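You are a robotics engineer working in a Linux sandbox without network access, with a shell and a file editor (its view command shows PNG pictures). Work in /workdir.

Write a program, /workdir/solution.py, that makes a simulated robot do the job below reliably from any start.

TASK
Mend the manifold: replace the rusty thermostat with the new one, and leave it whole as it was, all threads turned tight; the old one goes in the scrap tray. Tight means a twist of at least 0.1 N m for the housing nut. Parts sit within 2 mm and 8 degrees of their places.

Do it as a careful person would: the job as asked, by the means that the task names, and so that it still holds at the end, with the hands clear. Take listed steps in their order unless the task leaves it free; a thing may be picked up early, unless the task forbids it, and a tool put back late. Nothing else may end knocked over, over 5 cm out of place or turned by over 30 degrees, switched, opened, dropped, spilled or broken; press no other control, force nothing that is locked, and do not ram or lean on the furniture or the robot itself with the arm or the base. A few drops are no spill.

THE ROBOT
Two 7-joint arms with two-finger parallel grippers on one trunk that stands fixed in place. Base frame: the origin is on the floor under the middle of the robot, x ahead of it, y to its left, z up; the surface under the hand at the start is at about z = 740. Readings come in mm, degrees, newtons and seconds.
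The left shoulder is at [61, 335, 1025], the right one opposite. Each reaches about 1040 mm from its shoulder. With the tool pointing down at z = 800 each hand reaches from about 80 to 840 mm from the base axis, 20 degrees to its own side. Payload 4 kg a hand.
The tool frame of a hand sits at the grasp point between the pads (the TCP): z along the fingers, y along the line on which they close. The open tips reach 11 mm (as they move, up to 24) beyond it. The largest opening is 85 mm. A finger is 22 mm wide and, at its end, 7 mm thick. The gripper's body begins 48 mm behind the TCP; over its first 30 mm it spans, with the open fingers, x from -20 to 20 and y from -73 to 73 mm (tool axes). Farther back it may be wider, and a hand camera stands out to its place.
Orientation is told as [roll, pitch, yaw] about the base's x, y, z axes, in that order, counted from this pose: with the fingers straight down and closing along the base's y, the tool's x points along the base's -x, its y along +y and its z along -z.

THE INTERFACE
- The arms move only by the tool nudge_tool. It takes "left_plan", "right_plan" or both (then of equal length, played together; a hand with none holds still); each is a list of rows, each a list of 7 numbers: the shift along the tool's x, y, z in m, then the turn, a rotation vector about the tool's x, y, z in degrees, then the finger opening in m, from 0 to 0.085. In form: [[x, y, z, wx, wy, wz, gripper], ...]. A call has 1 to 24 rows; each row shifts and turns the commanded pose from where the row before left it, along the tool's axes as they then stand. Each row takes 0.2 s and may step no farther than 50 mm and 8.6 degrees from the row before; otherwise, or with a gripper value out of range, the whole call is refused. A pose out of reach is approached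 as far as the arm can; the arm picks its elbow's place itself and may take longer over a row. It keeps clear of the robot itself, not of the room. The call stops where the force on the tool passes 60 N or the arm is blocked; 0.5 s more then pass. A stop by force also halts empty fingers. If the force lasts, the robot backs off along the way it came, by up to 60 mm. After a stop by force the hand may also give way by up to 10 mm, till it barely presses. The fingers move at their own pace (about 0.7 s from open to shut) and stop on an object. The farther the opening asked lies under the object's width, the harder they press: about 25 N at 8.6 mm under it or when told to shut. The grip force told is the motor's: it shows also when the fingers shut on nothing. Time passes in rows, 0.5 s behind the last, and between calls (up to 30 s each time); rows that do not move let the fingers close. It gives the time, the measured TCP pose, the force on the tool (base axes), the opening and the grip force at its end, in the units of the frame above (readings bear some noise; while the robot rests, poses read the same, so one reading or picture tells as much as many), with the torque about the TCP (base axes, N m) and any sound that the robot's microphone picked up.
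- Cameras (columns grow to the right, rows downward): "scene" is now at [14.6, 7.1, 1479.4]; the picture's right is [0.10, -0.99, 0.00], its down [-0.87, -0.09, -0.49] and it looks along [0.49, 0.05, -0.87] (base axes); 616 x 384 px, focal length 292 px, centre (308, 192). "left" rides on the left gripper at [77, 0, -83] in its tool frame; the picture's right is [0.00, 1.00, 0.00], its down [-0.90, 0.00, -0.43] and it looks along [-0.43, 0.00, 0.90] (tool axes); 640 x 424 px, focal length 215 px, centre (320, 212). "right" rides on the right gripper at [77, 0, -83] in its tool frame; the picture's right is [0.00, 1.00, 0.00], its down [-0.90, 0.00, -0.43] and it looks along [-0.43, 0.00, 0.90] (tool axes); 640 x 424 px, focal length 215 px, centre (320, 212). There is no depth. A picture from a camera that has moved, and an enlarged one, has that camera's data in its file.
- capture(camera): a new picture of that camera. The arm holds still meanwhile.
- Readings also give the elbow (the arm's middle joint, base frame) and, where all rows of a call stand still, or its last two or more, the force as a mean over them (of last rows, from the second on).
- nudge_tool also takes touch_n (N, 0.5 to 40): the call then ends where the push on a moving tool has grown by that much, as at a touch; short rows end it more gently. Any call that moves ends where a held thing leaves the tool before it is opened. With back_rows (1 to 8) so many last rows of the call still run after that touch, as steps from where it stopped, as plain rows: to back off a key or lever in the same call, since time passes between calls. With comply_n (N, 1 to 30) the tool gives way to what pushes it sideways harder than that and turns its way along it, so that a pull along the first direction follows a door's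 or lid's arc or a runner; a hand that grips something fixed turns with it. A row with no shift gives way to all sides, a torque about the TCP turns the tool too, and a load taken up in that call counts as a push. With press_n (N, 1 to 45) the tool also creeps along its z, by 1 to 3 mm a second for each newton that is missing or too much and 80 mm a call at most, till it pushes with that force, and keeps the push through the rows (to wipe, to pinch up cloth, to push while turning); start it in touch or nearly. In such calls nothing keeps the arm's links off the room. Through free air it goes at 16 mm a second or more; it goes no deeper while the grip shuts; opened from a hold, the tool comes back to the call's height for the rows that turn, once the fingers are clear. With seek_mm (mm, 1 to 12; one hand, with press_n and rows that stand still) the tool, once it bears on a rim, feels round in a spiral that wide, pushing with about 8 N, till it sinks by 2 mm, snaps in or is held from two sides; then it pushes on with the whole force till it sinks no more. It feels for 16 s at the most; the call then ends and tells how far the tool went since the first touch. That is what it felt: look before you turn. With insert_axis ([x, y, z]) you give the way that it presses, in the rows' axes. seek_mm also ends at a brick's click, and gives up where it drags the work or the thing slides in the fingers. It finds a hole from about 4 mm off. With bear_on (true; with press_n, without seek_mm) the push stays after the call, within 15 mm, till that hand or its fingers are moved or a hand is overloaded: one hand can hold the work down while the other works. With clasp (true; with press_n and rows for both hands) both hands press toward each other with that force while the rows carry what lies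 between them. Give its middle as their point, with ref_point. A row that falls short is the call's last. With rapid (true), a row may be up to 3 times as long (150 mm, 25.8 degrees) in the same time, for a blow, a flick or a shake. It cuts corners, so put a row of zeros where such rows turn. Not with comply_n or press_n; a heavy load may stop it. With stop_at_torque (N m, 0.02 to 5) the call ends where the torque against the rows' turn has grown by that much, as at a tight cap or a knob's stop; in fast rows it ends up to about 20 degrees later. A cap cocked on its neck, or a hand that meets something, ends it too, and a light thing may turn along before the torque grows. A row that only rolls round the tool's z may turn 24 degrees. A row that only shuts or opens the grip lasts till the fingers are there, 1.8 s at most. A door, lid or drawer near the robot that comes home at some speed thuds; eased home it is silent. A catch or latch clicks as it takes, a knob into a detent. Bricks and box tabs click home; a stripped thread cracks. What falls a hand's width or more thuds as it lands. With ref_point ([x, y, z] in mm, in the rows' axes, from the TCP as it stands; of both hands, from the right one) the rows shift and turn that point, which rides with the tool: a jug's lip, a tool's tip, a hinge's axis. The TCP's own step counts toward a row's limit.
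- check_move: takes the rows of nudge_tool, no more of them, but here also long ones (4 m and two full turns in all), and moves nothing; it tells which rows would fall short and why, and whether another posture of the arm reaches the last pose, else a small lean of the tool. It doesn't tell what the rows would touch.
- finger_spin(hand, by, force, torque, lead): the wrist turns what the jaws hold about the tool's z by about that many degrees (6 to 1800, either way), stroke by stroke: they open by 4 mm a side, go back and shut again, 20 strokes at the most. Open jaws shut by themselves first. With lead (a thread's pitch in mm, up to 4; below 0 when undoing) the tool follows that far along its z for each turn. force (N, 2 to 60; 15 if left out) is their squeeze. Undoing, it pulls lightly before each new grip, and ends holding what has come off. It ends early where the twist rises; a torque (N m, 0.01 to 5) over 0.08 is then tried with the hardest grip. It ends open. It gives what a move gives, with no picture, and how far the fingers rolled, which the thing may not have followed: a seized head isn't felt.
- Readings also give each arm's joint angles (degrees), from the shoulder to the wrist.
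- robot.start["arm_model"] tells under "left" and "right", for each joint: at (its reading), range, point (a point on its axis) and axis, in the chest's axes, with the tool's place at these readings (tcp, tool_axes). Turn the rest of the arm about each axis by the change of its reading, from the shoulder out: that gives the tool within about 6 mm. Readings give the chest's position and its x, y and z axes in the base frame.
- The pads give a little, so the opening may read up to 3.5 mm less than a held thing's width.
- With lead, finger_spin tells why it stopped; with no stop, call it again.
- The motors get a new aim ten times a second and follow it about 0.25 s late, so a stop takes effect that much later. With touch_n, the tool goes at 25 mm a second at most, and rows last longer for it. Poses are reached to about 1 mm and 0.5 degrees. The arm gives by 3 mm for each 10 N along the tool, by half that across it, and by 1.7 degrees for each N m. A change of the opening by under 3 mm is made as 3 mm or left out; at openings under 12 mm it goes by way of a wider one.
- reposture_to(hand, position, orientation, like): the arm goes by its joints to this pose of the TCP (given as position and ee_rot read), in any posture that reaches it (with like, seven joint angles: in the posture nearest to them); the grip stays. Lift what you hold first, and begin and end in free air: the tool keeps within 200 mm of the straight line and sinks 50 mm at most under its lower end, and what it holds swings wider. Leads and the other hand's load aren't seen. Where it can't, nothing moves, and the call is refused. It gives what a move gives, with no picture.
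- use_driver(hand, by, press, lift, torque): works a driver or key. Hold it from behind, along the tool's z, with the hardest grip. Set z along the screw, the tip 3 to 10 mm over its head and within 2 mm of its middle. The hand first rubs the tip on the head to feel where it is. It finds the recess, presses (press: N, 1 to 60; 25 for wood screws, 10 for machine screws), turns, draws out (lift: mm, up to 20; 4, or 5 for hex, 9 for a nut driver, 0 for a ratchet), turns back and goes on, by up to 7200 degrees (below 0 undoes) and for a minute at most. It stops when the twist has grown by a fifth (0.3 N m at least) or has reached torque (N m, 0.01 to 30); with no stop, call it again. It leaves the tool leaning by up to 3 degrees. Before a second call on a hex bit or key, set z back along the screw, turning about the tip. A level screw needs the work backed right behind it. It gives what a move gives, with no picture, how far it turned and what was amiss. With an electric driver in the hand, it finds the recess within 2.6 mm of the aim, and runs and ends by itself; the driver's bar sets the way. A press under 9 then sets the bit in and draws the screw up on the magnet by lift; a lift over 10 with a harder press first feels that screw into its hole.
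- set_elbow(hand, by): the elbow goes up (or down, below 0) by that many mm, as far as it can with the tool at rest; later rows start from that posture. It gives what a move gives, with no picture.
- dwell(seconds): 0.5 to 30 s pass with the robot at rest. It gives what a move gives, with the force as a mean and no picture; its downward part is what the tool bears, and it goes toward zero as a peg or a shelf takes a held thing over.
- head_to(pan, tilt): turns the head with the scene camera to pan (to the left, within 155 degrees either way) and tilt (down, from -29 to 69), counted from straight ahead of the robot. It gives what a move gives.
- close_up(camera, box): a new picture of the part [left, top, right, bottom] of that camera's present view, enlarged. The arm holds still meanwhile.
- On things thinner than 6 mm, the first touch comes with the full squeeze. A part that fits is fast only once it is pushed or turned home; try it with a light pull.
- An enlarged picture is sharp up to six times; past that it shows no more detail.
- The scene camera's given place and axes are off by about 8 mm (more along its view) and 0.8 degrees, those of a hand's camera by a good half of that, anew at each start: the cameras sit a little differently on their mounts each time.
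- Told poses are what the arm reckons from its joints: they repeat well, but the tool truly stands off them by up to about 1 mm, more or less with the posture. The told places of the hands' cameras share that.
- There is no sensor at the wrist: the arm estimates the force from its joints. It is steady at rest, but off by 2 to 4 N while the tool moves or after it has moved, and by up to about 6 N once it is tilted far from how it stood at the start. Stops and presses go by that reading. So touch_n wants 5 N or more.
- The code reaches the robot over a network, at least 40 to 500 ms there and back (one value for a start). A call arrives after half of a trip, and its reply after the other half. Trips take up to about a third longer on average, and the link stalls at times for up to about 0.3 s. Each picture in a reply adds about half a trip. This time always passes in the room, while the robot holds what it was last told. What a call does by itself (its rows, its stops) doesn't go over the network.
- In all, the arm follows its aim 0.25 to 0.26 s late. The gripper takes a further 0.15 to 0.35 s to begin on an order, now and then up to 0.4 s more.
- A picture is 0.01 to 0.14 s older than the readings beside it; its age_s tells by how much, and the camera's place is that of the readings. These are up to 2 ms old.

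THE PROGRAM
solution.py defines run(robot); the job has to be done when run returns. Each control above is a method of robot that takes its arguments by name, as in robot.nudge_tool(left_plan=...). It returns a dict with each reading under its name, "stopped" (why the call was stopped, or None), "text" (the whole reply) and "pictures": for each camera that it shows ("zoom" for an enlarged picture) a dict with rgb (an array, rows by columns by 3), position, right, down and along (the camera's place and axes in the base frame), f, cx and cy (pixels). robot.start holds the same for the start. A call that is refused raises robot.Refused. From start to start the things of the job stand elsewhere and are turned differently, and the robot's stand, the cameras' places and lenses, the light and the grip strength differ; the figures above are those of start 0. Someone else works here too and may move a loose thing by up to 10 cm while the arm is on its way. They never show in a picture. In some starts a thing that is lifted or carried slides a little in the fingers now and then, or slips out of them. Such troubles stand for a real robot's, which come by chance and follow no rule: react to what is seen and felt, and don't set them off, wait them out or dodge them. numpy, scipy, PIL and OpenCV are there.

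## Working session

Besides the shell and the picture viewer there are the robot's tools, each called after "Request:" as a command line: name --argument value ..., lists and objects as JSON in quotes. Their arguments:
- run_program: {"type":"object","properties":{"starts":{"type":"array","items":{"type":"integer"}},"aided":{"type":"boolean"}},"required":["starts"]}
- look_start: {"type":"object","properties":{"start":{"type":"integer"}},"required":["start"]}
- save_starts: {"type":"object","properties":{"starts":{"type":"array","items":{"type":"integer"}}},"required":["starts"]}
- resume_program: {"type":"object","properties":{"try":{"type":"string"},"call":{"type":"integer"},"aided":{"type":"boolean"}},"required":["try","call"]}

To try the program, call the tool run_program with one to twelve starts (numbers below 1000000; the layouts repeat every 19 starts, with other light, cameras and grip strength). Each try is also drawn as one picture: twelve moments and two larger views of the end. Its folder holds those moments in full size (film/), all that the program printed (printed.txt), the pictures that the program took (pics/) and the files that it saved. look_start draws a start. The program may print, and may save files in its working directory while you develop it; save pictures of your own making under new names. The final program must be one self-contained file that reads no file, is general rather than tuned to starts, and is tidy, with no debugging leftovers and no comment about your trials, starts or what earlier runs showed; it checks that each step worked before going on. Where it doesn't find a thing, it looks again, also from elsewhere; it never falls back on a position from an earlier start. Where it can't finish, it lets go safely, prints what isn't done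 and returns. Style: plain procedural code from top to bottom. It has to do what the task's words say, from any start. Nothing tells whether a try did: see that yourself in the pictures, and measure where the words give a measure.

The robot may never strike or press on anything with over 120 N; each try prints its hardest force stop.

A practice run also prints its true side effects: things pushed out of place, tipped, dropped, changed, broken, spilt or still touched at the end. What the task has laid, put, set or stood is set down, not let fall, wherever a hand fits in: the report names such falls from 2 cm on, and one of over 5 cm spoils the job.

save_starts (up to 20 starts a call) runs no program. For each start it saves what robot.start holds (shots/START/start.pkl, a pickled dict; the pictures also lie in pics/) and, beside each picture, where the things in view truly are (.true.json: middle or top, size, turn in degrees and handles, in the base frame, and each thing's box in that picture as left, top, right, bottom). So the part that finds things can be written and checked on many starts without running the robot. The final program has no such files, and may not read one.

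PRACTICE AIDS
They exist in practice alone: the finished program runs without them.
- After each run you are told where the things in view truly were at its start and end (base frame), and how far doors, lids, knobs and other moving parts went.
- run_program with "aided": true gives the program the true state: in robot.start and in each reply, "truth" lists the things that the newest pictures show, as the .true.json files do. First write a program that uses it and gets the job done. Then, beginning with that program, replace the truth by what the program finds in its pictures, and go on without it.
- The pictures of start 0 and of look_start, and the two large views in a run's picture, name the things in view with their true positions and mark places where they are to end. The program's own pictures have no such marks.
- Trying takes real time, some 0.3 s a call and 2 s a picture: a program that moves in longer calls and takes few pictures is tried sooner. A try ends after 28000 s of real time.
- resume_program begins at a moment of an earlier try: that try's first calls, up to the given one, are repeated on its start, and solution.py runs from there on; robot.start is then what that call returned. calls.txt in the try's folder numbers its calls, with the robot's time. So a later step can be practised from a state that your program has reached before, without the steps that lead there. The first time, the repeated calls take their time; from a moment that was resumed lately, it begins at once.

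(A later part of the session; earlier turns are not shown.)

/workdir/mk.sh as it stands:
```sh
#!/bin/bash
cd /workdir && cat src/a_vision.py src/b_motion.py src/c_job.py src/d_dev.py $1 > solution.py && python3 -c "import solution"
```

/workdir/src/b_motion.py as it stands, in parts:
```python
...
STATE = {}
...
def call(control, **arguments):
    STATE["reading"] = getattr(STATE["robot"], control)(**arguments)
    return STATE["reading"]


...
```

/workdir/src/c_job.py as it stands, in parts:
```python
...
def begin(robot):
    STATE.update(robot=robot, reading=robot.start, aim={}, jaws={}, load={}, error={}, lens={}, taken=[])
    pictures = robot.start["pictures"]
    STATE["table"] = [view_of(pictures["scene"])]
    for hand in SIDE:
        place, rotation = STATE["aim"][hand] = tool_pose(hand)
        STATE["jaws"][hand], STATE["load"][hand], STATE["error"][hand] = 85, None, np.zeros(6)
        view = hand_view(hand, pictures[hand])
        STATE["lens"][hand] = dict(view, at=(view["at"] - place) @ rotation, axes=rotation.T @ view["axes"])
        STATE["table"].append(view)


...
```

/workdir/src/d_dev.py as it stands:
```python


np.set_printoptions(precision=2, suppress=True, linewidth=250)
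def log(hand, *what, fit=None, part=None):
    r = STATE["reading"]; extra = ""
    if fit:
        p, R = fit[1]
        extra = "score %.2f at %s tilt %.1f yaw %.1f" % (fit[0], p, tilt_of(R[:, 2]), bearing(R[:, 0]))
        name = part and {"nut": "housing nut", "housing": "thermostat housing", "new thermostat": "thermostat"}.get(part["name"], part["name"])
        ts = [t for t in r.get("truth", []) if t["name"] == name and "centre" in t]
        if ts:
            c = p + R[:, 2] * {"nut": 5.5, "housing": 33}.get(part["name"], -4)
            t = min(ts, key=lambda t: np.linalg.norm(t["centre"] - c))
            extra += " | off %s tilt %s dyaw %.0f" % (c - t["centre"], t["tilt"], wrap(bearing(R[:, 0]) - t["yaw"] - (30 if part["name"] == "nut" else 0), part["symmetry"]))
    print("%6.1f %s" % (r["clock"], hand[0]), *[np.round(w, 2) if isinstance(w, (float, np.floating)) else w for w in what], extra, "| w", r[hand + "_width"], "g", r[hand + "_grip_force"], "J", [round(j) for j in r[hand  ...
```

Request:
run_program --starts '[0,9,3,5]' --aided true

```text
start 0: the program crashed; ended at 19 s after 7 calls; force stops 0; side effects: none; picture: runs/015_start0/film.png
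truly, at the start (base frame, mm): water manifold middle [436.0, -94.0, 785.0], turned -57.0 degrees; thermostat middle [384.0, 294.0, 762.0], turned -149.0 degrees; thermostat housing middle [442.0, -90.0, 845.0], turned -57.0 degrees; housing nut middle [416.0, -51.0, 827.0], turned -57.0 degrees; housing nut middle [468.0, -129.0, 827.0], turned -57.0 degrees; scrap tray top [461.0, -308.0, 744.0], turned -92.0 degrees; spare part board middle [462.0, 241.0, 760.0], turned -56.0 degrees; thermostat leaflet middle [699.0, -4.0, 873.0], turned -80.0 degrees; scrap tray middle [461.0, -308.0, 754.0], turned -92.0 degrees
truly, at the end (base frame, mm): water manifold middle [436.0, -94.0, 785.0], turned -57.0 degrees; thermostat middle [384.0, 294.0, 762.0], turned -149.0 degrees; thermostat housing middle [442.0, -90.0, 845.0], turned -57.0 degrees; housing nut middle [416.0, -51.0, 827.0], turned -57.0 degrees; housing nut middle [468.0, -129.0, 827.0], turned -57.0 degrees; rusty thermostat middle [442.0, -90.0, 805.0], turned -57.0 degrees; scrap tray top [461.0, -308.0, 744.0], turned -92.0 degrees; thermostat leaflet middle [699.0, -4.0, 873.0], turned -80.0 degrees; scrap tray middle [461.0, -308.0, 754.0], turned -92.0 degrees; orange t-shirt middle [438.0, -720.0, 751.0], its own corners (two of the hem, then the upper outer ends) [[596.0, -674.0, 748.0], [596.0, -766.0, 750.0], [493.0, -820.0, 750.0], [493.0, -619.0, 750.0]], the middle of its top edge [621.0, -719.0, 742.0], 29% lying open; spare part board middle [462.0, 241.0, 760.0], turned -56.0 degrees
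Traceback (most recent call last):
  File "solution.py", line 946, in run
    job()
    ~~~^^
  File "solution.py", line 898, in job
    seat = calibrate("left", manifold)
  File "solution.py", line 588, in calibrate
    log(hand, "first", fit=(score, pose))  #DEV
    ~~~^^^^^^^^^^^^^^^^^^^^^^^^^^^^^^^^^^
  File "solution.py", line 961, in log
    print("%6.1f %s" % (r["clock"], hand[0]), *[np.round(w, 2) if isinstance(w, (float, np.floating)) else w for w in what], extra, "| w", r[hand + "_width"], "g", r[hand + "_grip_force"], "J", [round(j) for j in r[hand + "_joint angles"]], flush=True)
                        ~^^^^^^^^^
KeyError: 'clock'

start 9: the program crashed; ended at 20 s after 7 calls; force stops 0; side effects: none; picture: runs/015_start9/film.png
truly, at the start (base frame, mm): water manifold middle [474.0, 12.0, 785.0], turned -86.0 degrees; thermostat middle [491.0, 391.0, 765.0], turned -28.0 degrees; thermostat housing middle [482.0, 13.0, 845.0], turned -86.0 degrees; housing nut middle [479.0, 59.0, 827.0], turned -86.0 degrees; housing nut middle [484.0, -34.0, 827.0], turned -86.0 degrees; scrap tray top [487.0, -195.0, 744.0], turned -76.0 degrees; spare part board middle [467.0, 330.0, 760.0], turned -125.0 degrees; scrap tray middle [487.0, -195.0, 754.0], turned -76.0 degrees; thermostat leaflet middle [727.0, 57.0, 873.0], turned -100.0 degrees
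truly, at the end (base frame, mm): water manifold middle [474.0, 12.0, 785.0], turned -86.0 degrees; thermostat middle [491.0, 391.0, 765.0], turned -28.0 degrees; thermostat housing middle [482.0, 13.0, 845.0], turned -86.0 degrees; housing nut middle [479.0, 59.0, 827.0], turned -86.0 degrees; housing nut middle [484.0, -34.0, 827.0], turned -86.0 degrees; rusty thermostat middle [482.0, 13.0, 805.0], turned -86.0 degrees; scrap tray top [487.0, -195.0, 744.0], turned -76.0 degrees; thermostat leaflet middle [727.0, 57.0, 873.0], turned -100.0 degrees; scrap tray middle [487.0, -195.0, 754.0], turned -76.0 degrees; orange t-shirt middle [438.0, -620.0, 751.0], its own corners (two of the hem, then the upper outer ends) [[596.0, -574.0, 748.0], [596.0, -666.0, 750.0], [493.0, -720.0, 750.0], [493.0, -519.0, 750.0]], the middle of its top edge [621.0, -619.0, 742.0], 29% lying open; spare part board middle [467.0, 330.0, 760.0], turned -125.0 degrees
Traceback (most recent call last):
  File "solution.py", line 946, in run
    job()
    ~~~^^
  File "solution.py", line 898, in job
    seat = calibrate("left", manifold)
  File "solution.py", line 588, in calibrate
    log(hand, "first", fit=(score, pose))  #DEV
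    ~~~^^^^^^^^^^^^^^^^^^^^^^^^^^^^^^^^^^
  File "solution.py", line 961, in log
    print("%6.1f %s" % (r["clock"], hand[0]), *[np.round(w, 2) if isinstance(w, (float, np.floating)) else w for w in what], extra, "| w", r[hand + "_width"], "g", r[hand + "_grip_force"], "J", [round(j) for j in r[hand + "_joint angles"]], flush=True)
                        ~^^^^^^^^^
KeyError: 'clock'

start 3: the program crashed; ended at 17 s after 6 calls; force stops 0; side effects: none; picture: runs/015_start3/film.png
truly, at the start (base frame, mm): water manifold middle [368.0, -96.0, 785.0], turned -92.0 degrees; thermostat middle [391.0, 247.0, 774.0], turned -122.0 degrees; thermostat housing middle [375.0, -96.0, 845.0], turned -92.0 degrees; housing nut middle [377.0, -49.0, 827.0], turned -92.0 degrees; housing nut middle [374.0, -143.0, 827.0], turned -92.0 degrees; scrap tray top [410.0, -349.0, 744.0], turned -99.0 degrees; thermostat leaflet middle [631.0, -64.0, 873.0], turned -80.0 degrees; scrap tray middle [410.0, -349.0, 754.0], turned -99.0 degrees; spare part board middle [365.0, 280.0, 760.0], turned -84.0 degrees
truly, at the end (base frame, mm): water manifold middle [368.0, -96.0, 785.0], turned -92.0 degrees; thermostat middle [391.0, 247.0, 774.0], turned -122.0 degrees; thermostat housing middle [375.0, -96.0, 845.0], turned -92.0 degrees; housing nut middle [377.0, -49.0, 827.0], turned -92.0 degrees; housing nut middle [374.0, -143.0, 827.0], turned -92.0 degrees; rusty thermostat middle [375.0, -96.0, 805.0], turned -92.0 degrees; scrap tray top [410.0, -349.0, 744.0], turned -99.0 degrees; thermostat leaflet middle [631.0, -64.0, 873.0], turned -80.0 degrees; scrap tray middle [410.0, -349.0, 754.0], turned -99.0 degrees; orange t-shirt middle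 [388.0, -720.0, 751.0], its own corners (two of the hem, then the upper outer ends) [[546.0, -674.0, 748.0], [546.0, -766.0, 750.0], [443.0, -820.0, 750.0], [443.0, -619.0, 750.0]], the middle of its top edge [571.0, -719.0, 742.0], 29% lying open
Traceback (most recent call last):
  File "solution.py", line 946, in run
    job()
    ~~~^^
  File "solution.py", line 898, in job
    seat = calibrate("left", manifold)
  File "solution.py", line 588, in calibrate
    log(hand, "first", fit=(score, pose))  #DEV
    ~~~^^^^^^^^^^^^^^^^^^^^^^^^^^^^^^^^^^
  File "solution.py", line 961, in log
    print("%6.1f %s" % (r["clock"], hand[0]), *[np.round(w, 2) if isinstance(w, (float, np.floating)) else w for w in what], extra, "| w", r[hand + "_width"], "g", r[hand + "_grip_force"], "J", [round(j) for j in r[hand + "_joint angles"]], flush=True)
                        ~^^^^^^^^^
KeyError: 'clock'

start 5: the program crashed; ended at 20 s after 6 calls; force stops 0; side effects: none; picture: runs/015_start5/film.png
truly, at the start (base frame, mm): water manifold middle [383.0, -84.0, 785.0], turned -159.0 degrees; thermostat middle [415.0, 217.0, 773.0], turned 112.0 degrees; thermostat housing middle [385.0, -91.0, 845.0], turned -159.0 degrees; housing nut middle [429.0, -74.0, 827.0], turned -159.0 degrees; housing nut middle [341.0, -108.0, 827.0], turned -159.0 degrees; rusty thermostat middle [385.0, -91.0, 805.0], turned -159.0 degrees; scrap tray top [366.0, -399.0, 744.0], turned -110.0 degrees; thermostat leaflet middle [643.0, -44.0, 873.0], turned -85.0 degrees; scrap tray middle [366.0, -399.0, 754.0], turned -110.0 degrees; spare part board middle [447.0, 179.0, 760.0], turned -79.0 degrees
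truly, at the end (base frame, mm): water manifold middle [383.0, -84.0, 785.0], turned -159.0 degrees; thermostat middle [415.0, 217.0, 773.0], turned 112.0 degrees; thermostat housing middle [385.0, -91.0, 845.0], turned -159.0 degrees; housing nut middle [429.0, -74.0, 827.0], turned -159.0 degrees; housing nut middle [341.0, -108.0, 827.0], turned -159.0 degrees; rusty thermostat middle [385.0, -91.0, 805.0], turned -159.0 degrees; scrap tray top [366.0, -399.0, 744.0], turned -110.0 degrees; scrap tray middle [366.0, -399.0, 754.0], turned -110.0 degrees; thermostat leaflet middle [643.0, -44.0, 873.0], turned -85.0 degrees; spare part board middle [447.0, 179.0, 760.0], turned -79.0 degrees; orange t-shirt middle [388.0, -770.0, 751.0], its own corners (two of the hem, then the upper outer ends) [[546.0, -724.0, 748.0], [546.0, -816.0, 750.0], [443.0, -870.0, 750.0], [443.0, -669.0, 750.0]], the middle of its top edge [571.0, -769.0, 742.0], 29% lying open
Traceback (most recent call last):
  File "solution.py", line 946, in run
    job()
    ~~~^^
  File "solution.py", line 898, in job
    seat = calibrate("left", manifold)
  File "solution.py", line 588, in calibrate
    log(hand, "first", fit=(score, pose))  #DEV
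    ~~~^^^^^^^^^^^^^^^^^^^^^^^^^^^^^^^^^^
  File "solution.py", line 961, in log
    print("%6.1f %s" % (r["clock"], hand[0]), *[np.round(w, 2) if isinstance(w, (float, np.floating)) else w for w in what], extra, "| w", r[hand + "_width"], "g", r[hand + "_grip_force"], "J", [round(j) for j in r[hand + "_joint angles"]], flush=True)
                        ~^^^^^^^^^
KeyError: 'clock'
```

```bash
cd /workdir && python3 - <<'E'
s=open('src/b_motion.py').read()
s=s.replace('''    STATE["reading"] = getattr(STATE["robot"], control)(**arguments)
    return STATE["reading"]
''','''    reply = getattr(STATE["robot"], control)(**arguments)
    STATE["reading"].update(reply)
    return reply
''')
open('src/b_motion.py','w').write(s)
s=open('src/c_job.py').read()
s=s.replace('reading=robot.start,','reading=dict(robot.start),')
open('src/c_job.py','w').write(s)
E
./mk.sh; cat runs/015_start0/calls.txt | cut -c1-300
```

```text
1 5.4 s nudge_tool
2 6.3 s nudge_tool
3 12.3 s nudge_tool
4 13.3 s nudge_tool
5 17.0 s nudge_tool
6 18.2 s dwell
7 18.4 s close_up
```

Request:
run_program --starts '[0,9,5]' --aided true

```text
start 0: the program ran to its end; ended at 1226 s after 709 calls; force stops 0; side effects: none; picture: runs/016_start0/film.png
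truly, at the start (base frame, mm): water manifold middle [436.0, -94.0, 785.0], turned -57.0 degrees; thermostat middle [384.0, 294.0, 762.0], turned -149.0 degrees; thermostat housing middle [442.0, -90.0, 845.0], turned -57.0 degrees; housing nut middle [416.0, -51.0, 827.0], turned -57.0 degrees; housing nut middle [468.0, -129.0, 827.0], turned -57.0 degrees; scrap tray top [461.0, -308.0, 744.0], turned -92.0 degrees; spare part board middle [462.0, 241.0, 760.0], turned -56.0 degrees; thermostat leaflet middle [699.0, -4.0, 873.0], turned -80.0 degrees; scrap tray middle [461.0, -308.0, 754.0], turned -92.0 degrees
truly, at the end (base frame, mm): water manifold middle [436.0, -94.0, 785.0], turned -57.0 degrees; thermostat housing middle [442.0, -90.0, 845.0], turned -57.0 degrees; housing nut middle [416.0, -51.0, 827.0], turned 109.0 degrees; housing nut middle [468.0, -129.0, 827.0], turned 108.0 degrees; rusty thermostat middle [461.0, -308.0, 768.0], turned -120.0 degrees; scrap tray top [461.0, -308.0, 744.0], turned -92.0 degrees; scrap tray middle [461.0, -308.0, 754.0], turned -92.0 degrees; red plug middle [487.0, 567.0, 748.0], turned 0.0 degrees; spare part board middle [462.0, 241.0, 760.0], turned -56.0 degrees; red plug middle [522.0, 602.0, 748.0], turned 0.0 degrees; red plug middle [557.0, 572.0, 748.0], turned 0.0 degrees; red plug middle [592.0, 607.0, 748.0], turned 0.0 degrees; orange t-shirt middle [438.0, -720.0, 751.0], its own corners (two of the hem, then the upper outer ends) [[596.0, -674.0, 748.0], [596.0, -766.0, 750.0], [493.0, -820.0, 750.0], [493.0, -619.0, 750.0]], the middle of its top edge [621.0, -719.0, 742.0], 29% lying open; black plug middle [627.0, 617.0, 748.0], turned 0.0 degrees
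1 J [17, 28, -21, 97, 12, 57, -9]
 689.4 r lowered [ 0.08  0.19 -0.02]  | w 32.9 g 24.9 J [18, 32, -20, 100, 13, 50, -11]
 694.2 r manifold score 0.77 at [442.13 -90.29 812.  ] tilt 0.0 yaw 123.4 | w 55.6 g 0.1 J [12, 22, -24, 107, 11, 54, 1]
 698.1 r locate nut [ 348.81 -213.53  743.1 ] score 0.83 at [ 345.68 -213.06  737.21] tilt 0.0 yaw 92.4 | off [-1.32 -0.06 -2.29] tilt 0 dyaw -1 | w 55.6 g 0.0 J [3, 11, -22, 120, 5, 50, 5]
 702.4 r last look score 0.91 at [ 345.86 -212.99  738.63] tilt 0.0 yaw 92.3 | off [-1.14  0.01 -0.87] tilt 0 dyaw -1 | w 24.5 g 0.0 J [10, 26, -16, 130, 15, 26, -6]
 707.0 r grasp False  | w 12.9 g 24.4 J [15, 33, -10, 132, 19, 16, -9]
 715.2 r load [-0.02 -0.69  0.54] [-0.   -0.1   1.05] score 0.78 at [ 466.55 -129.75  853.19] tilt 0.0 yaw -148.2 | off [ 0.55 -0.75 -1.31] tilt 0 dyaw -1 | w 12.9 g 25.3 J [-2, 38, -45, 98, 31, 57, 99]
 721.2 r lowered [ 0.48  0.19 -1.61]  | w 12.9 g 24.8 J [-2, 40, -44, 99, 33, 54, 99]
 732.7 r nut on stud score 0.86 at [ 467.39 -129.26  829.03] tilt 0.0 yaw 93.9 | off [-0.61 -0.26 -0.47] tilt 0 dyaw -0 | w 20.3 g 0.1 J [34, 26, 11, 96, -6, 58, -32]
 946.7 r tight 821.6 [-0.1, -0.11, 0.06]  | w 14.7 g 24.6 J [54, 38, 42, 102, -32, 52, -64]
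 955.5 r nut on stud score 0.86 at [ 467.41 -129.35  822.02] tilt 0.0 yaw 18.1 | off [-0.59 -0.35  0.52] tilt 0 dyaw 0 | w 18.9 g 0.1 J [19, 27, -10, 95, 5, 58, 2]
 959.7 r locate nut [480.14  59.54 743.62] score 0.85 at [478.2   59.88 738.  ] tilt 0.0 yaw 153.3 | off [-0.8  -0.12 -1.5 ] tilt 0 dyaw 0 | w 18.9 g 0.1 J [36, 42, -13, 68, 9, 71, -2]
 963.4 r last look score 0.89 at [477.83  59.87 737.96] tilt 0.0 yaw 152.6 | off [-1.17 -0.13 -1.54] tilt 0 dyaw -0 | w 24.1 g 0.1 J [38, 49, -8, 77, 8, 55, -15]
 968.3 r grasp False  | w 12.9 g 25.0 J [39, 53, -8, 78, 8, 49, -16]
 976.7 r load [ 0.06 -1.34 -0.11] [ 0.1  -0.3  -0.63] score 0.78 at [414.81 -51.68 854.18] tilt 0.0 yaw -86.3 | off [ 0.81 -0.68 -2.32] tilt 0 dyaw 1 | w 12.9 g 25.5 J [12, 36, -40, 98, 27, 56, 91]
 982.7 r lowered [ 0.3  -0.46 -1.62]  | w 12.9 g 25.1 J [13, 38, -38, 100, 29, 52, 89]
 994.2 r nut on stud score 0.85 at [415.88 -50.71 829.52] tilt 0.0 yaw 32.7 | off [-0.12  0.29  0.02] tilt 0 dyaw -0 | w 20.3 g 0.2 J [34, 26, -5, 96, 2, 58, 38]
1211.8 r tight 822.09 [0.14, 0.17, 0.12]  | w 14.7 g 24.6 J [20, 36, -27, 101, 20, 48, 57]
1221.0 r nut on stud score 0.87 at [415.55 -51.12 821.31] tilt 0.0 yaw 18.4 | off [-0.45 -0.12 -0.19] tilt 0 dyaw -1 | w 18.9 g 0.0 J [50, 27, 18, 96, -10, 58, 49]

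start 9: the program crashed; ended at 1101 s after 534 calls; force stops 0; side effects: none; picture: runs/016_start9/film.png
truly, at the start (base frame, mm): water manifold middle [474.0, 12.0, 785.0], turned -86.0 degrees; thermostat middle [491.0, 391.0, 765.0], turned -28.0 degrees; thermostat housing middle [482.0, 13.0, 845.0], turned -86.0 degrees; housing nut middle [479.0, 59.0, 827.0], turned -86.0 degrees; housing nut middle [484.0, -34.0, 827.0], turned -86.0 degrees; scrap tray top [487.0, -195.0, 744.0], turned -76.0 degrees; spare part board middle [467.0, 330.0, 760.0], turned -125.0 degrees; scrap tray middle [487.0, -195.0, 754.0], turned -76.0 degrees; thermostat leaflet middle [727.0, 57.0, 873.0], turned -100.0 degrees
truly, at the end (base frame, mm): water manifold middle [474.0, 12.0, 785.0], turned -86.0 degrees; thermostat housing middle [481.0, 13.0, 845.0], turned -86.0 degrees; housing nut middle [484.0, 136.0, 745.0], turned -87.0 degrees; housing nut middle [485.0, -34.0, 827.0], turned -58.0 degrees; rusty thermostat middle [487.0, -194.0, 768.0], turned -150.0 degrees; scrap tray top [487.0, -194.0, 744.0], turned -76.0 degrees; thermostat leaflet middle [727.0, 57.0, 873.0], turned -100.0 degrees; scrap tray middle [487.0, -194.0, 754.0], turned -76.0 degrees; spare part board middle [467.0, 330.0, 760.0], turned -125.0 degrees; red plug middle [487.0, 667.0, 748.0], turned 0.0 degrees; red plug middle [557.0, 672.0, 748.0], turned 0.0 degrees; red plug middle [522.0, 702.0, 748.0], turned 0.0 degrees
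 dyaw 0 | w 55.3 g 0.0 J [13, 24, -38, 107, 17, 55, -1]
 751.3 r last look score 0.90 at [353.12 -74.32 738.66] tilt 0.0 yaw 4.8 | off [-0.88 -0.32 -0.84] tilt 0 dyaw -0 | w 24.3 g 0.0 J [19, 36, -31, 115, 29, 37, -4]
 757.2 r grasp False  | w 12.7 g 45.2 J [23, 40, -26, 117, 33, 30, -8]
 764.6 r load [-1.87 -0.56  0.78] [-0.1   0.19 -1.03] score 0.73 at [484.45 -35.63 852.79] tilt 0.0 yaw 64.9 | off [ 0.45 -0.63 -2.71] tilt 1 dyaw 1 | w 12.7 g 44.9 J [9, 46, -48, 84, 36, 66, 61]
 772.0 r lowered [ 0.44  0.31 -1.21]  | w 12.7 g 44.6 J [10, 48, -46, 86, 37, 63, 59]
 785.3 r nut on stud score 0.84 at [484.57 -33.39 829.48] tilt 0.0 yaw 62.7 | off [-0.43  0.61 -0.02] tilt 0 dyaw 1 | w 19.9 g 0.1 J [40, 34, 8, 82, -5, 64, -72]
1045.5 r tight 822.05 [-0.12, -0.29, 0.2]  | w 14.1 g 44.9 J [14, 45, -36, 87, 29, 58, 27]
1056.0 r nut on stud score 0.85 at [484.72 -33.55 822.21] tilt 0.0 yaw 152.2 | off [-0.28  0.45  0.71] tilt 0 dyaw 0 | w 18.4 g 0.1 J [54, 36, 32, 83, -20, 67, -60]
1062.3 r locate nut [345.25  87.57 742.88] score 0.82 at [343.68  89.15 736.26] tilt 0.0 yaw 62.2 | off [-1.32  0.15 -3.24] tilt 0 dyaw 0 | w 18.8 g 0.1 J [63, 33, 12, 85, -7, 63, -11]
1067.3 r last look score 0.90 at [343.78  88.91 738.51] tilt 0.0 yaw 62.4 | off [-1.22 -0.09 -0.99] tilt 0 dyaw 0 | w 23.6 g 0.1 J [59, 42, 6, 92, -6, 46, 11]
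1073.0 r grasp False  | w 12.7 g 44.9 J [59, 46, 5, 94, -6, 40, 12]
1080.3 r load [-2.63 -0.08  2.33] [ 0.1  -0.1  -0.16] score 0.70 at [479.36  57.65 851.37] tilt 0.0 yaw 124.0 | off [ 1.36 -2.35 -4.13] tilt 0 dyaw 0 | w 12.7 g 44.6 J [38, 44, -8, 72, 6, 64, 76]
1087.9 r lowered [ 0.01  0.11 -2.33]  | w 12.7 g 45.2 J [39, 46, -8, 74, 6, 61, 76]
1100.0 r nut on stud score 0.33 at [481.44  62.43 818.93] tilt 0.0 yaw 156.3 | off [-3.56 96.43 -2.57] tilt 0 dyaw 4 | w 19.9 g 0.1 J [53, 42, 21, 69, -15, 71, -29]
Traceback (most recent call last):
  File "solution.py", line 947, in run
    job()
    ~~~^^
  File "solution.py", line 928, in job
    tighten("right", seat, nut_on_stud("right", seat, x))
    ~~~~~~~^^^^^^^^^^^^^^^^^^^^^^^^^^^^^^^^^^^^^^^^^^^^^^
  File "solution.py", line 844, in tighten
    middle = stroke_middle(hand, seat, pose[0])
                                       ~~~~^^^
TypeError: 'NoneType' object is not subscriptable

start 5: the program crashed; ended at 287 s after 118 calls; force stops 0; side effects: outlet nut is still touched; picture: runs/016_start5/film.png
truly, at the start (base frame, mm): water manifold middle [383.0, -84.0, 785.0], turned -159.0 degrees; thermostat middle [415.0, 217.0, 773.0], turned 112.0 degrees; thermostat housing middle [385.0, -91.0, 845.0], turned -159.0 degrees; housing nut middle [429.0, -74.0, 827.0], turned -159.0 degrees; housing nut middle [341.0, -108.0, 827.0], turned -159.0 degrees; rusty thermostat middle [385.0, -91.0, 805.0], turned -159.0 degrees; scrap tray top [366.0, -399.0, 744.0], turned -110.0 degrees; thermostat leaflet middle [643.0, -44.0, 873.0], turned -85.0 degrees; scrap tray middle [366.0, -399.0, 754.0], turned -110.0 degrees; spare part board middle [447.0, 179.0, 760.0], turned -79.0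 degrees
truly, at the end (base frame, mm): water manifold middle [382.0, -85.0, 785.0], turned -159.0 degrees; thermostat middle [415.0, 217.0, 773.0], turned 112.0 degrees; thermostat housing middle [385.0, -92.0, 845.0], turned -159.0 degrees; housing nut middle [429.0, -75.0, 827.0], turned -159.0 degrees; housing nut middle [327.0, -41.0, 903.0], turned -99.0 degrees; rusty thermostat middle [385.0, -92.0, 805.0], turned -159.0 degrees; scrap tray top [366.0, -399.0, 744.0], turned -110.0 degrees; spare part board middle [447.0, 179.0, 760.0], turned -79.0 degrees; red plug middle [437.0, 517.0, 748.0], turned 0.0 degrees; thermostat leaflet middle [643.0, -44.0, 873.0], turned -85.0 degrees; red plug middle [472.0, 552.0, 748.0], turned 0.0 degrees; red plug middle [507.0, 522.0, 748.0], turned 0.0 degrees; red plug middle [542.0, 557.0, 748.0], turned 0.0 degrees; black plug middle [577.0, 567.0, 748.0], turned 0.0 degrees; scrap tray middle [366.0, -399.0, 754.0], turned -110.0 degrees
808.31] tilt 0.5 yaw 20.9 | w 85.0 g 0.0 J [53, 33, -1, 72, 0, 75, -3]
  37.3 l calibrated [-0.37  0.02 -3.59 -0.18 -0.53  0.4 ] [0.63 0.73 0.66 0.69] score 0.63 at [384.25 -91.34 812.  ] tilt 0.0 yaw 20.2 | off [-0.75 -0.34  0.  ] tilt 0 dyaw -1 | w 85.0 g 0.1 J [64, 36, 20, 80, -12, 66, -73]
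  48.9 r first score 0.70 at [382.18 -88.63 814.23] tilt 0.5 yaw 21.0 | w 85.0 g 0.0 J [169, -27, 115, 101, 26, 69, -16]
  67.6 r calibrated [ 1.49 -0.36  1.82  0.27  0.5   0.48] [0.67 0.65 0.72 0.63] score 0.63 at [385.38 -91.15 812.  ] tilt 0.0 yaw 20.7 | off [ 0.38 -0.15  0.  ] tilt 0 dyaw -0 | w 85.0 g 0.1 J [166, -59, 83, 107, 59, 87, 30]
  77.9 r nut on stud score 0.82 at [ 341.42 -108.19  821.42] tilt 0.0 yaw 169.7 | off [ 0.42 -0.19 -0.08] tilt 0 dyaw -1 | w 85.0 g 0.0 J [166, -63, 75, 114, 59, 92, 51]
 271.0 r pull 0.2  | w 12.9 g 44.6 J [167, -64, 87, 120, 66, 80, -55]
 276.6 r pull 0.3  | w 12.9 g 44.7 J [167, -65, 85, 120, 66, 82, -56]
 282.5 r pull 2.4  | w 12.9 g 44.9 J [166, -64, 86, 120, 65, 80, -54]
 284.3 r spot [306.  42.] 60.02 35  | w 12.9 g 45.1 J [166, -63, 84, 119, 63, 82, -54]
 286.5 r NOTE None None ['row 4 (row 4: joint 1 at its end (1 is at the shoulder); short by 8.0 mm and 0.0 degrees)']  | w 12.9 g 44.6 J [175, -48, 94, 109, 50, 74, -46]
Traceback (most recent call last):
  File "solution.py", line 947, in run
    job()
    ~~~^^
  File "solution.py", line 907, in job
    nuts.append(park("right", 35))
                ~~~~^^^^^^^^^^^^^
  File "solution.py", line 880, in park
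    return set_down(hand, spot, [upright(compose(tool_pose(hand), load["pose"])[1])], load["part"]["opening"])
  File "solution.py", line 721, in set_down
    gap = lower(hand, spot + UP * resting_height(load["part"], rotations[0]), rotations)
  File "solution.py", line 706, in lower
    fly(hand, tool(entry + 22))
    ~~~^^^^^^^^^^^^^^^^^^^^^^^^
  File "solution.py", line 436, in fly
    move(hand, *stops, *([] if opening in (None, STATE["jaws"][hand]) else [opening]))
    ~~~~^^^^^^^^^^^^^^^^^^^^^^^^^^^^^^^^^^^^^^^^^^^^^^^^^^^^^^^^^^^^^^^^^^^^^^^^^^^^^^
  File "solution.py", line 399, in move
    raise Trouble(f"the {hand} arm did not get there ({reply['stopped'] or 'out of reach'})")
<run_path>.Trouble: the right arm did not get there (out of reach)
```

```bash
cd /workdir && cut -c1-260 runs/016_start0/printed.txt | head -70
```

```text
  18.2 l first score 0.70 at [443.47 -89.45 812.3 ] tilt 0.2 yaw 124.1 | w 85.0 g 0.0 J [40, 38, -18, 65, 11, 78, -10]
  33.5 l calibrated [ 1.67  1.07  0.57  0.02 -0.21  0.33] [0.69 0.68 0.78 0.67] score 0.67 at [441.96 -89.24 812.  ] tilt 0.0 yaw 123.8 | off [-0.04  0.76  0.  ] tilt 0 dyaw 1 | w 85.0 g 0.1 J [50, 40, 4, 70, -3, 69, -78]
  44.2 r first score 0.71 at [445.95 -83.26 818.92] tilt 0.8 yaw 123.3 | w 85.0 g 0.0 J [2, 30, -47, 88, 23, 72, -17]
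  59.5 r calibrated [ 3.56 -0.57  8.8  -0.91 -0.14  0.15] [0.69 0.68 0.67 0.63] score 0.63 at [441.82 -89.9  812.  ] tilt 0.0 yaw 123.2 | off [-0.18  0.1   0.  ] tilt 0 dyaw 0 | w 85.0 g 0.0 J [-5, 44, -66, 94, 42, 71, 46]
  70.4 r nut on stud score 0.80 at [ 467.84 -129.12  822.35] tilt 0.0 yaw 153.1 | off [-0.16 -0.12  0.85] tilt 0 dyaw 0 | w 85.0 g 0.1 J [4, 31, -34, 95, 19, 60, -55]
 218.9 r pull 0.4  | w 12.9 g 24.5 J [-15, 67, -88, 99, 68, 84, 71]
 224.0 r pull 0.5  | w 12.9 g 24.9 J [-15, 67, -88, 99, 68, 84, 71]
 228.9 r pull 0.6  | w 12.9 g 24.9 J [-15, 67, -88, 99, 68, 84, 70]
 233.8 r pull 0.7  | w 12.9 g 25.2 J [-15, 67, -88, 99, 68, 84, 71]
 238.9 r pull 0.5  | w 12.9 g 25.1 J [-15, 67, -88, 99, 68, 84, 70]
 243.5 r pull 0.6  | w 12.9 g 24.5 J [-15, 67, -88, 99, 68, 84, 71]
 248.4 r pull 3.6  | w 12.9 g 25.0 J [-15, 67, -88, 99, 68, 84, 71]
 250.0 r spot [ 348. -213.] 59.78 35  | w 12.9 g 25.0 J [-15, 65, -88, 98, 66, 85, 72]
 254.1 r load [-2.04 -0.13  1.8 ] [-0.   -0.1  -0.53] score 0.76 at [ 349.22 -213.42  759.8 ] tilt 0.0 yaw -26.4 | off [ 1.22 -0.42 -1.7 ] tilt 0 dyaw 1 | w 12.9 g 24.5 J [-26, 69, -86, 130, 76, 73, 52]
 259.7 r lowered [ 0.81 -0.53 -2.4 ]  | w 12.9 g 24.7 J [-25, 71, -82, 130, 80, 72, 50]
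 269.1 r nut on stud score 0.83 at [415.81 -50.82 821.83] tilt 0.0 yaw 33.3 | off [-0.19  0.18  0.33] tilt 0 dyaw -1 | w 24.5 g 0.1 J [-2, 47, -73, 94, 47, 75, -1]
 426.3 r pull 0.5  | w 12.9 g 25.4 J [-3, 63, -82, 100, 64, 79, 61]
 431.4 r pull 0.3  | w 12.9 g 24.7 J [-3, 63, -82, 99, 64, 79, 61]
 436.3 r pull 0.4  | w 12.9 g 25.1 J [-3, 63, -82, 99, 64, 79, 62]
 441.1 r pull 3.4  | w 12.9 g 24.8 J [-3, 62, -82, 99, 64, 79, 61]
 442.7 r spot [480.  60.] 59.68 35  | w 12.9 g 24.7 J [-3, 61, -83, 98, 62, 80, 62]
 446.9 r load [-1.13 -0.7   1.78] [0.   0.1  0.02] score 0.79 at [481.14  59.24 760.32] tilt 0.0 yaw -26.9 | off [ 1.14 -0.76 -2.18] tilt 0 dyaw 0 | w 12.9 g 24.6 J [13, 73, -73, 76, 69, 79, 69]
 453.0 r lowered [ 0.14 -0.46 -1.88]  | w 12.9 g 24.4 J [13, 75, -73, 76, 71, 78, 68]
 461.9 r last look score 0.77 at [441.83 -89.9  812.03] tilt 0.0 yaw 123.2 | off [-0.17  0.1   0.03] tilt 0 dyaw 0 | w 55.3 g 0.1 J [-5, 42, -63, 96, 40, 68, -35]
 467.2 r grasp False  | w 32.9 g 24.8 J [-4, 46, -60, 99, 45, 63, -38]
 469.1 r spot [339.  81.] 92.27 68  | w 32.9 g 24.5 J [-5, 43, -63, 96, 41, 67, -36]
 473.2 r load [0.09 0.39 0.21] [-0.1  -0.2  -0.15] score 0.74 at [339.64  80.62 761.62] tilt 0.0 yaw 123.3 | off [-0.36 -0.38 -0.38] tilt 0 dyaw 0 | w 32.9 g 24.6 J [26, 52, -52, 93, 47, 59, -60]
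 478.8 r lowered [0.64 0.22 0.02]  | w 32.9 g 24.7 J [27, 54, -50, 94, 48, 57, -61]
 486.8 r last look score 0.83 at [441.82 -89.97 809.35] tilt 0.0 yaw 123.2 | off [-0.18  0.03  0.35] tilt 0 dyaw 0 | w 28.3 g 0.0 J [-9, 58, -81, 98, 58, 78, 41]
 491.4 r grasp False  | w 11.9 g 24.8 J [-8, 61, -76, 101, 62, 73, 38]
 500.5 r load [-0.46  0.33 -0.17] [0.1  0.1  0.26] score 0.70 at [ 460.48 -307.73  793.83] tilt 0.0 yaw 59.8 | off [-0.52  0.27 -0.17] tilt 0 dyaw -0 | w 11.9 g 25.0 J [-38, 52, -68, 111, 58, 61, 3]
 506.0 r lowered [ 0.22 -0.07  0.23]  | w 11.9 g 24.8 J [-37, 55, -66, 112, 61, 59, 1]
 514.0 l locate new thermostat [370.3  290.54 770.  ] score 0.77 at [382.39 296.53 758.64] tilt 140.4 yaw -84.0 | off [-0.28  0.35 -0.27] tilt 140 dyaw 65 | w 85.0 g 0.1 J [13, 10, 7, 121, -2, 50, 0]
 514.0 l spot [570. 405.] 68.12 55  | w 85.0 g 0.1 J [13, 10, 7, 121, -2, 50, 0]
 521.0 l last look score 0.90 at [382.52 296.96 758.39] tilt 140.5 yaw -84.4 | off [-0.15  0.78 -0.53] tilt 140 dyaw 65 | w 68.2 g 0.1 J [5, 26, -1, 127, 1, 27, 52]
 526.7 l grasp False  | w 53.5 g 24.3 J [5, 33, -1, 129, 1, 18, 52]
 536.9 l load [ 0.42  2.57 -0.7 ] [-0.03 -0.27 -0.85] score 0.66 at [571.43 404.81 787.39] tilt 139.7 yaw 73.2 | off [0.04 0.37 0.44] tilt 140 dyaw 65 | w 53.5 g 24.5 J [10, 47, 30, 92, -29, 50, -66]
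 542.7 l lowered [-0.09  0.2  -6.  ]  | w 53.5 g 25.0 J [9, 49, 29, 93, -31, 46, -64]
 549.0 l locate new thermostat [569.92 405.19 759.19] score 0.77 at [569.83 404.9  759.24] tilt 140.3 yaw -134.5 | off [0.5  0.43 0.32] tilt 140 dyaw 38 | w 68.2 g 0.1 J [-9, 34, 0, 83, 0, 64, -23]
 549.0 l spot [570. 405.] 68.12 55  | w 68.2 g 0.1 J [-9, 34, 0, 83, 0, 64, -23]
 557.1 l last look score 0.55 at [569.09 405.36 758.67] tilt 140.1 yaw -131.3 | off [-0.24  0.9  -0.26] tilt 140 dyaw 42 | w 68.2 g 0.1 J [3, 50, -12, 85, 41, 63, 46]
 562.6 l grasp False  | w 53.5 g 25.1 J [2, 53, -10, 88, 43, 58, 44]
 569.7 l load [-1.57  0.57 -0.51] [-0.3  -0.34  0.05] score 0.60 at [568.81 405.05 783.74] tilt 58.9 yaw 160.0 | off [ 0.35  0.44 -0.33] tilt 59 dyaw -29 | w 53.5 g 24.5 J [-59, 72, -47, 81, -6, 58, 118]
 575.5 l lowered [ 0.28  0.18 -1.01]  | w 53.5 g 24.7 J [-58, 74, -46, 80, -6, 57, 118]
 583.9 l locate new thermostat [570.11 405.05 762.14] score 0.66 at [574.62 405.33 762.61] tilt 58.6 yaw 9.6 | off [ 0.72 -0.38 -0.48] tilt 59 dyaw 1 | w 68.2 g 0.0 J [-7, 34, 2, 83, -1, 64, -25]
 583.9 l spot [576. 405.] 69.0 55  | w 68.2 g 0.0 J [-7, 34, 2, 83, -1, 64, -25]
 592.2 l last look score 0.89 at [574.03 405.69 762.43] tilt 58.6 yaw 9.7 | off [ 0.11 -0.02 -0.65] tilt 59 dyaw 1 | w 68.2 g 0.0 J [-2, 49, -12, 82, 32, 62, 50]
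 598.3 l grasp False  | w 53.5 g 25.1 J [-3, 52, -11, 85, 34, 57, 48]
 605.4 l load [-1.35  0.46 -0.26] [ 0.11 -0.06  0.51] score 0.80 at [572.06 405.04 789.63] tilt 0.0 yaw -3.5 | off [ 0.06  0.04 -0.37] tilt 1 dyaw 1 | w 53.5 g 24.6 J [-50, 62, -41, 82, -1, 56, 107]
 611.9 l lowered [-0.54 -0.08 -0.37]  | w 53.5 g 25.1 J [-50, 64, -40, 82, -1, 54, 107]
 619.9 l locate new thermostat [574.1  405.24 767.64] score 0.82 at [573.84 404.39 767.73] tilt 0.0 yaw 177.2 | off [-0.16 -0.61 -0.27] tilt 0 dyaw 0 | w 68.2 g 0.1 J [-9, 34, -1, 82, 0, 64, -15]
 624.8 l last look score 0.85 at [573.86 404.72 767.64] tilt 0.0 yaw 176.8 | off [-0.14 -0.28 -0.36] tilt 0 dyaw -0 | w 28.3 g 0.0 J [-12, 40, -6, 88, 5, 53, 7]
 629.9 l grasp False  | w 11.9 g 24.5 J [-12, 44, -6, 90, 5, 46, 8]
 637.0 l manifold score 0.74 at [442.46 -89.01 812.  ] tilt 0.0 yaw 123.7 | w 11.9 g 25.1 J [33, 35, -23, 84, 14, 64, -8]
 640.5 l load [-1.05  0.09 -0.09] [ 0.3  -0.1   0.09] score 0.60 at [442.01 -89.81 836.53] tilt 0.0 yaw 123.8 | off [ 0.01  1.19 -0.47] tilt 0 dyaw -0 | w 11.9 g 24.8 J [36, 46, -22, 74, 17, 63, -3]
 646.9 l lowered [ 0.36 -0.41  0.03]  | w 11.9 g 25.0 J [36, 48, -21, 76, 17, 60, -3]
 652.0 l locate new thermostat [442.46 -89.01 812.  ] score 0.79 at [442.28 -89.63 808.05] tilt 0.0 yaw 123.7 | off [ 0.28  1.37 -0.95] tilt 0 dyaw -0 | w 28.0 g 0.1 J [36, 43, -23, 70, 16, 70, 0]
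 661.4 r locate housing [339.64  81.22 770.02] score 0.73 at [339.53  80.59 740.08] tilt 0.0 yaw 123.1 | off [-0.47 -0.41  0.08] tilt 0 dyaw -1 | w 28.0 g 0.0 J [21, 49, -67, 85, 46, 77, 2]
 666.1 r last look score 0.81 at [339.18  80.83 740.07] tilt 0.0 yaw 123.2 | off [-0.82 -0.17  0.07] tilt 0 dyaw -1 | w 55.3 g 0.0 J [43, 39, -20, 92, 16, 51, -36]
 672.0 r grasp False  | w 32.9 g 24.3 J [44, 43, -18, 94, 18, 45, -37]
 678.0 r manifold score 0.71 at [441.99 -90.27 812.  ] tilt 0.0 yaw 123.1 | w 32.9 g 25.1 J [12, 21, -24, 106, 10, 54, 5]
 681.2 r load [ 0.7  -0.66 -0.61] [0.1  0.1  0.05] score 0.71 at [440.77 -89.38 854.78] tilt 0.0 yaw 123.3 | off [-0.23 -0.38  0.78] tilt 0 dyaw -1 | w 32.9 g 25.1 J [17, 28, -21, 97, 12, 57, -9]
 689.4 r lowered [ 0.08  0.19 -0.02]  | w 32.9 g 24.9 J [18, 32, -20, 100, 13, 50, -11]
 694.2 r manifold score 0.77 at [442.13 -90.29 812.  ] tilt 0.0 yaw 123.4 | w 55.6 g 0.1 J [12, 22, -24, 107, 11, 54, 1]
 698.1 r locate nut [ 348.81 -213.53  743.1 ] score 0.83 at [ 345.68 -213.06  737.21] tilt 0.0 yaw 92.4 | off [-1.32 -0.06 -2.29] tilt 0 dyaw -1 | w 55.6 g 0.0 J [3, 11, -22, 120, 5, 50, 5]
 702.4 r last look score 0.91 at [ 345.86 -212.99  738.63] tilt 0.0 yaw 92.3 | off [-1.14  0.01 -0.87] tilt 0 dyaw -1 | w 24.5 g 0.0 J [10, 26, -16, 130, 15, 26, -6]
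 707.0 r grasp False  | w 12.9 g 24.4 J [15, 33, -10, 132, 19, 16, -9]
 715.2 r load [-0.02 -0.69  0.54] [-0.   -0.1   1.05] score 0.78 at [ 466.55 -129.75  853.19] tilt 0.0 yaw -148.2 | off [ 0.55 -0.75 -1.31] tilt 0 dyaw -1 | w 12.9 g 25.3 J [-2, 38, -45, 98, 31, 57, 99]
 721.2 r lowered [ 0.48  0.19 -1.61]  | w 12.9 g 24.8 J [-2, 40, -44, 99, 33, 54, 99]
 732.7 r nut on stud score 0.86 at [ 467.39 -129.26  829.03] tilt 0.0 yaw 93.9 | off [-0.61 -0.26 -0.47] tilt 0 dyaw -0 | w 20.3 g 0.1 J [34, 26, 11, 96, -6, 58, -32]
```

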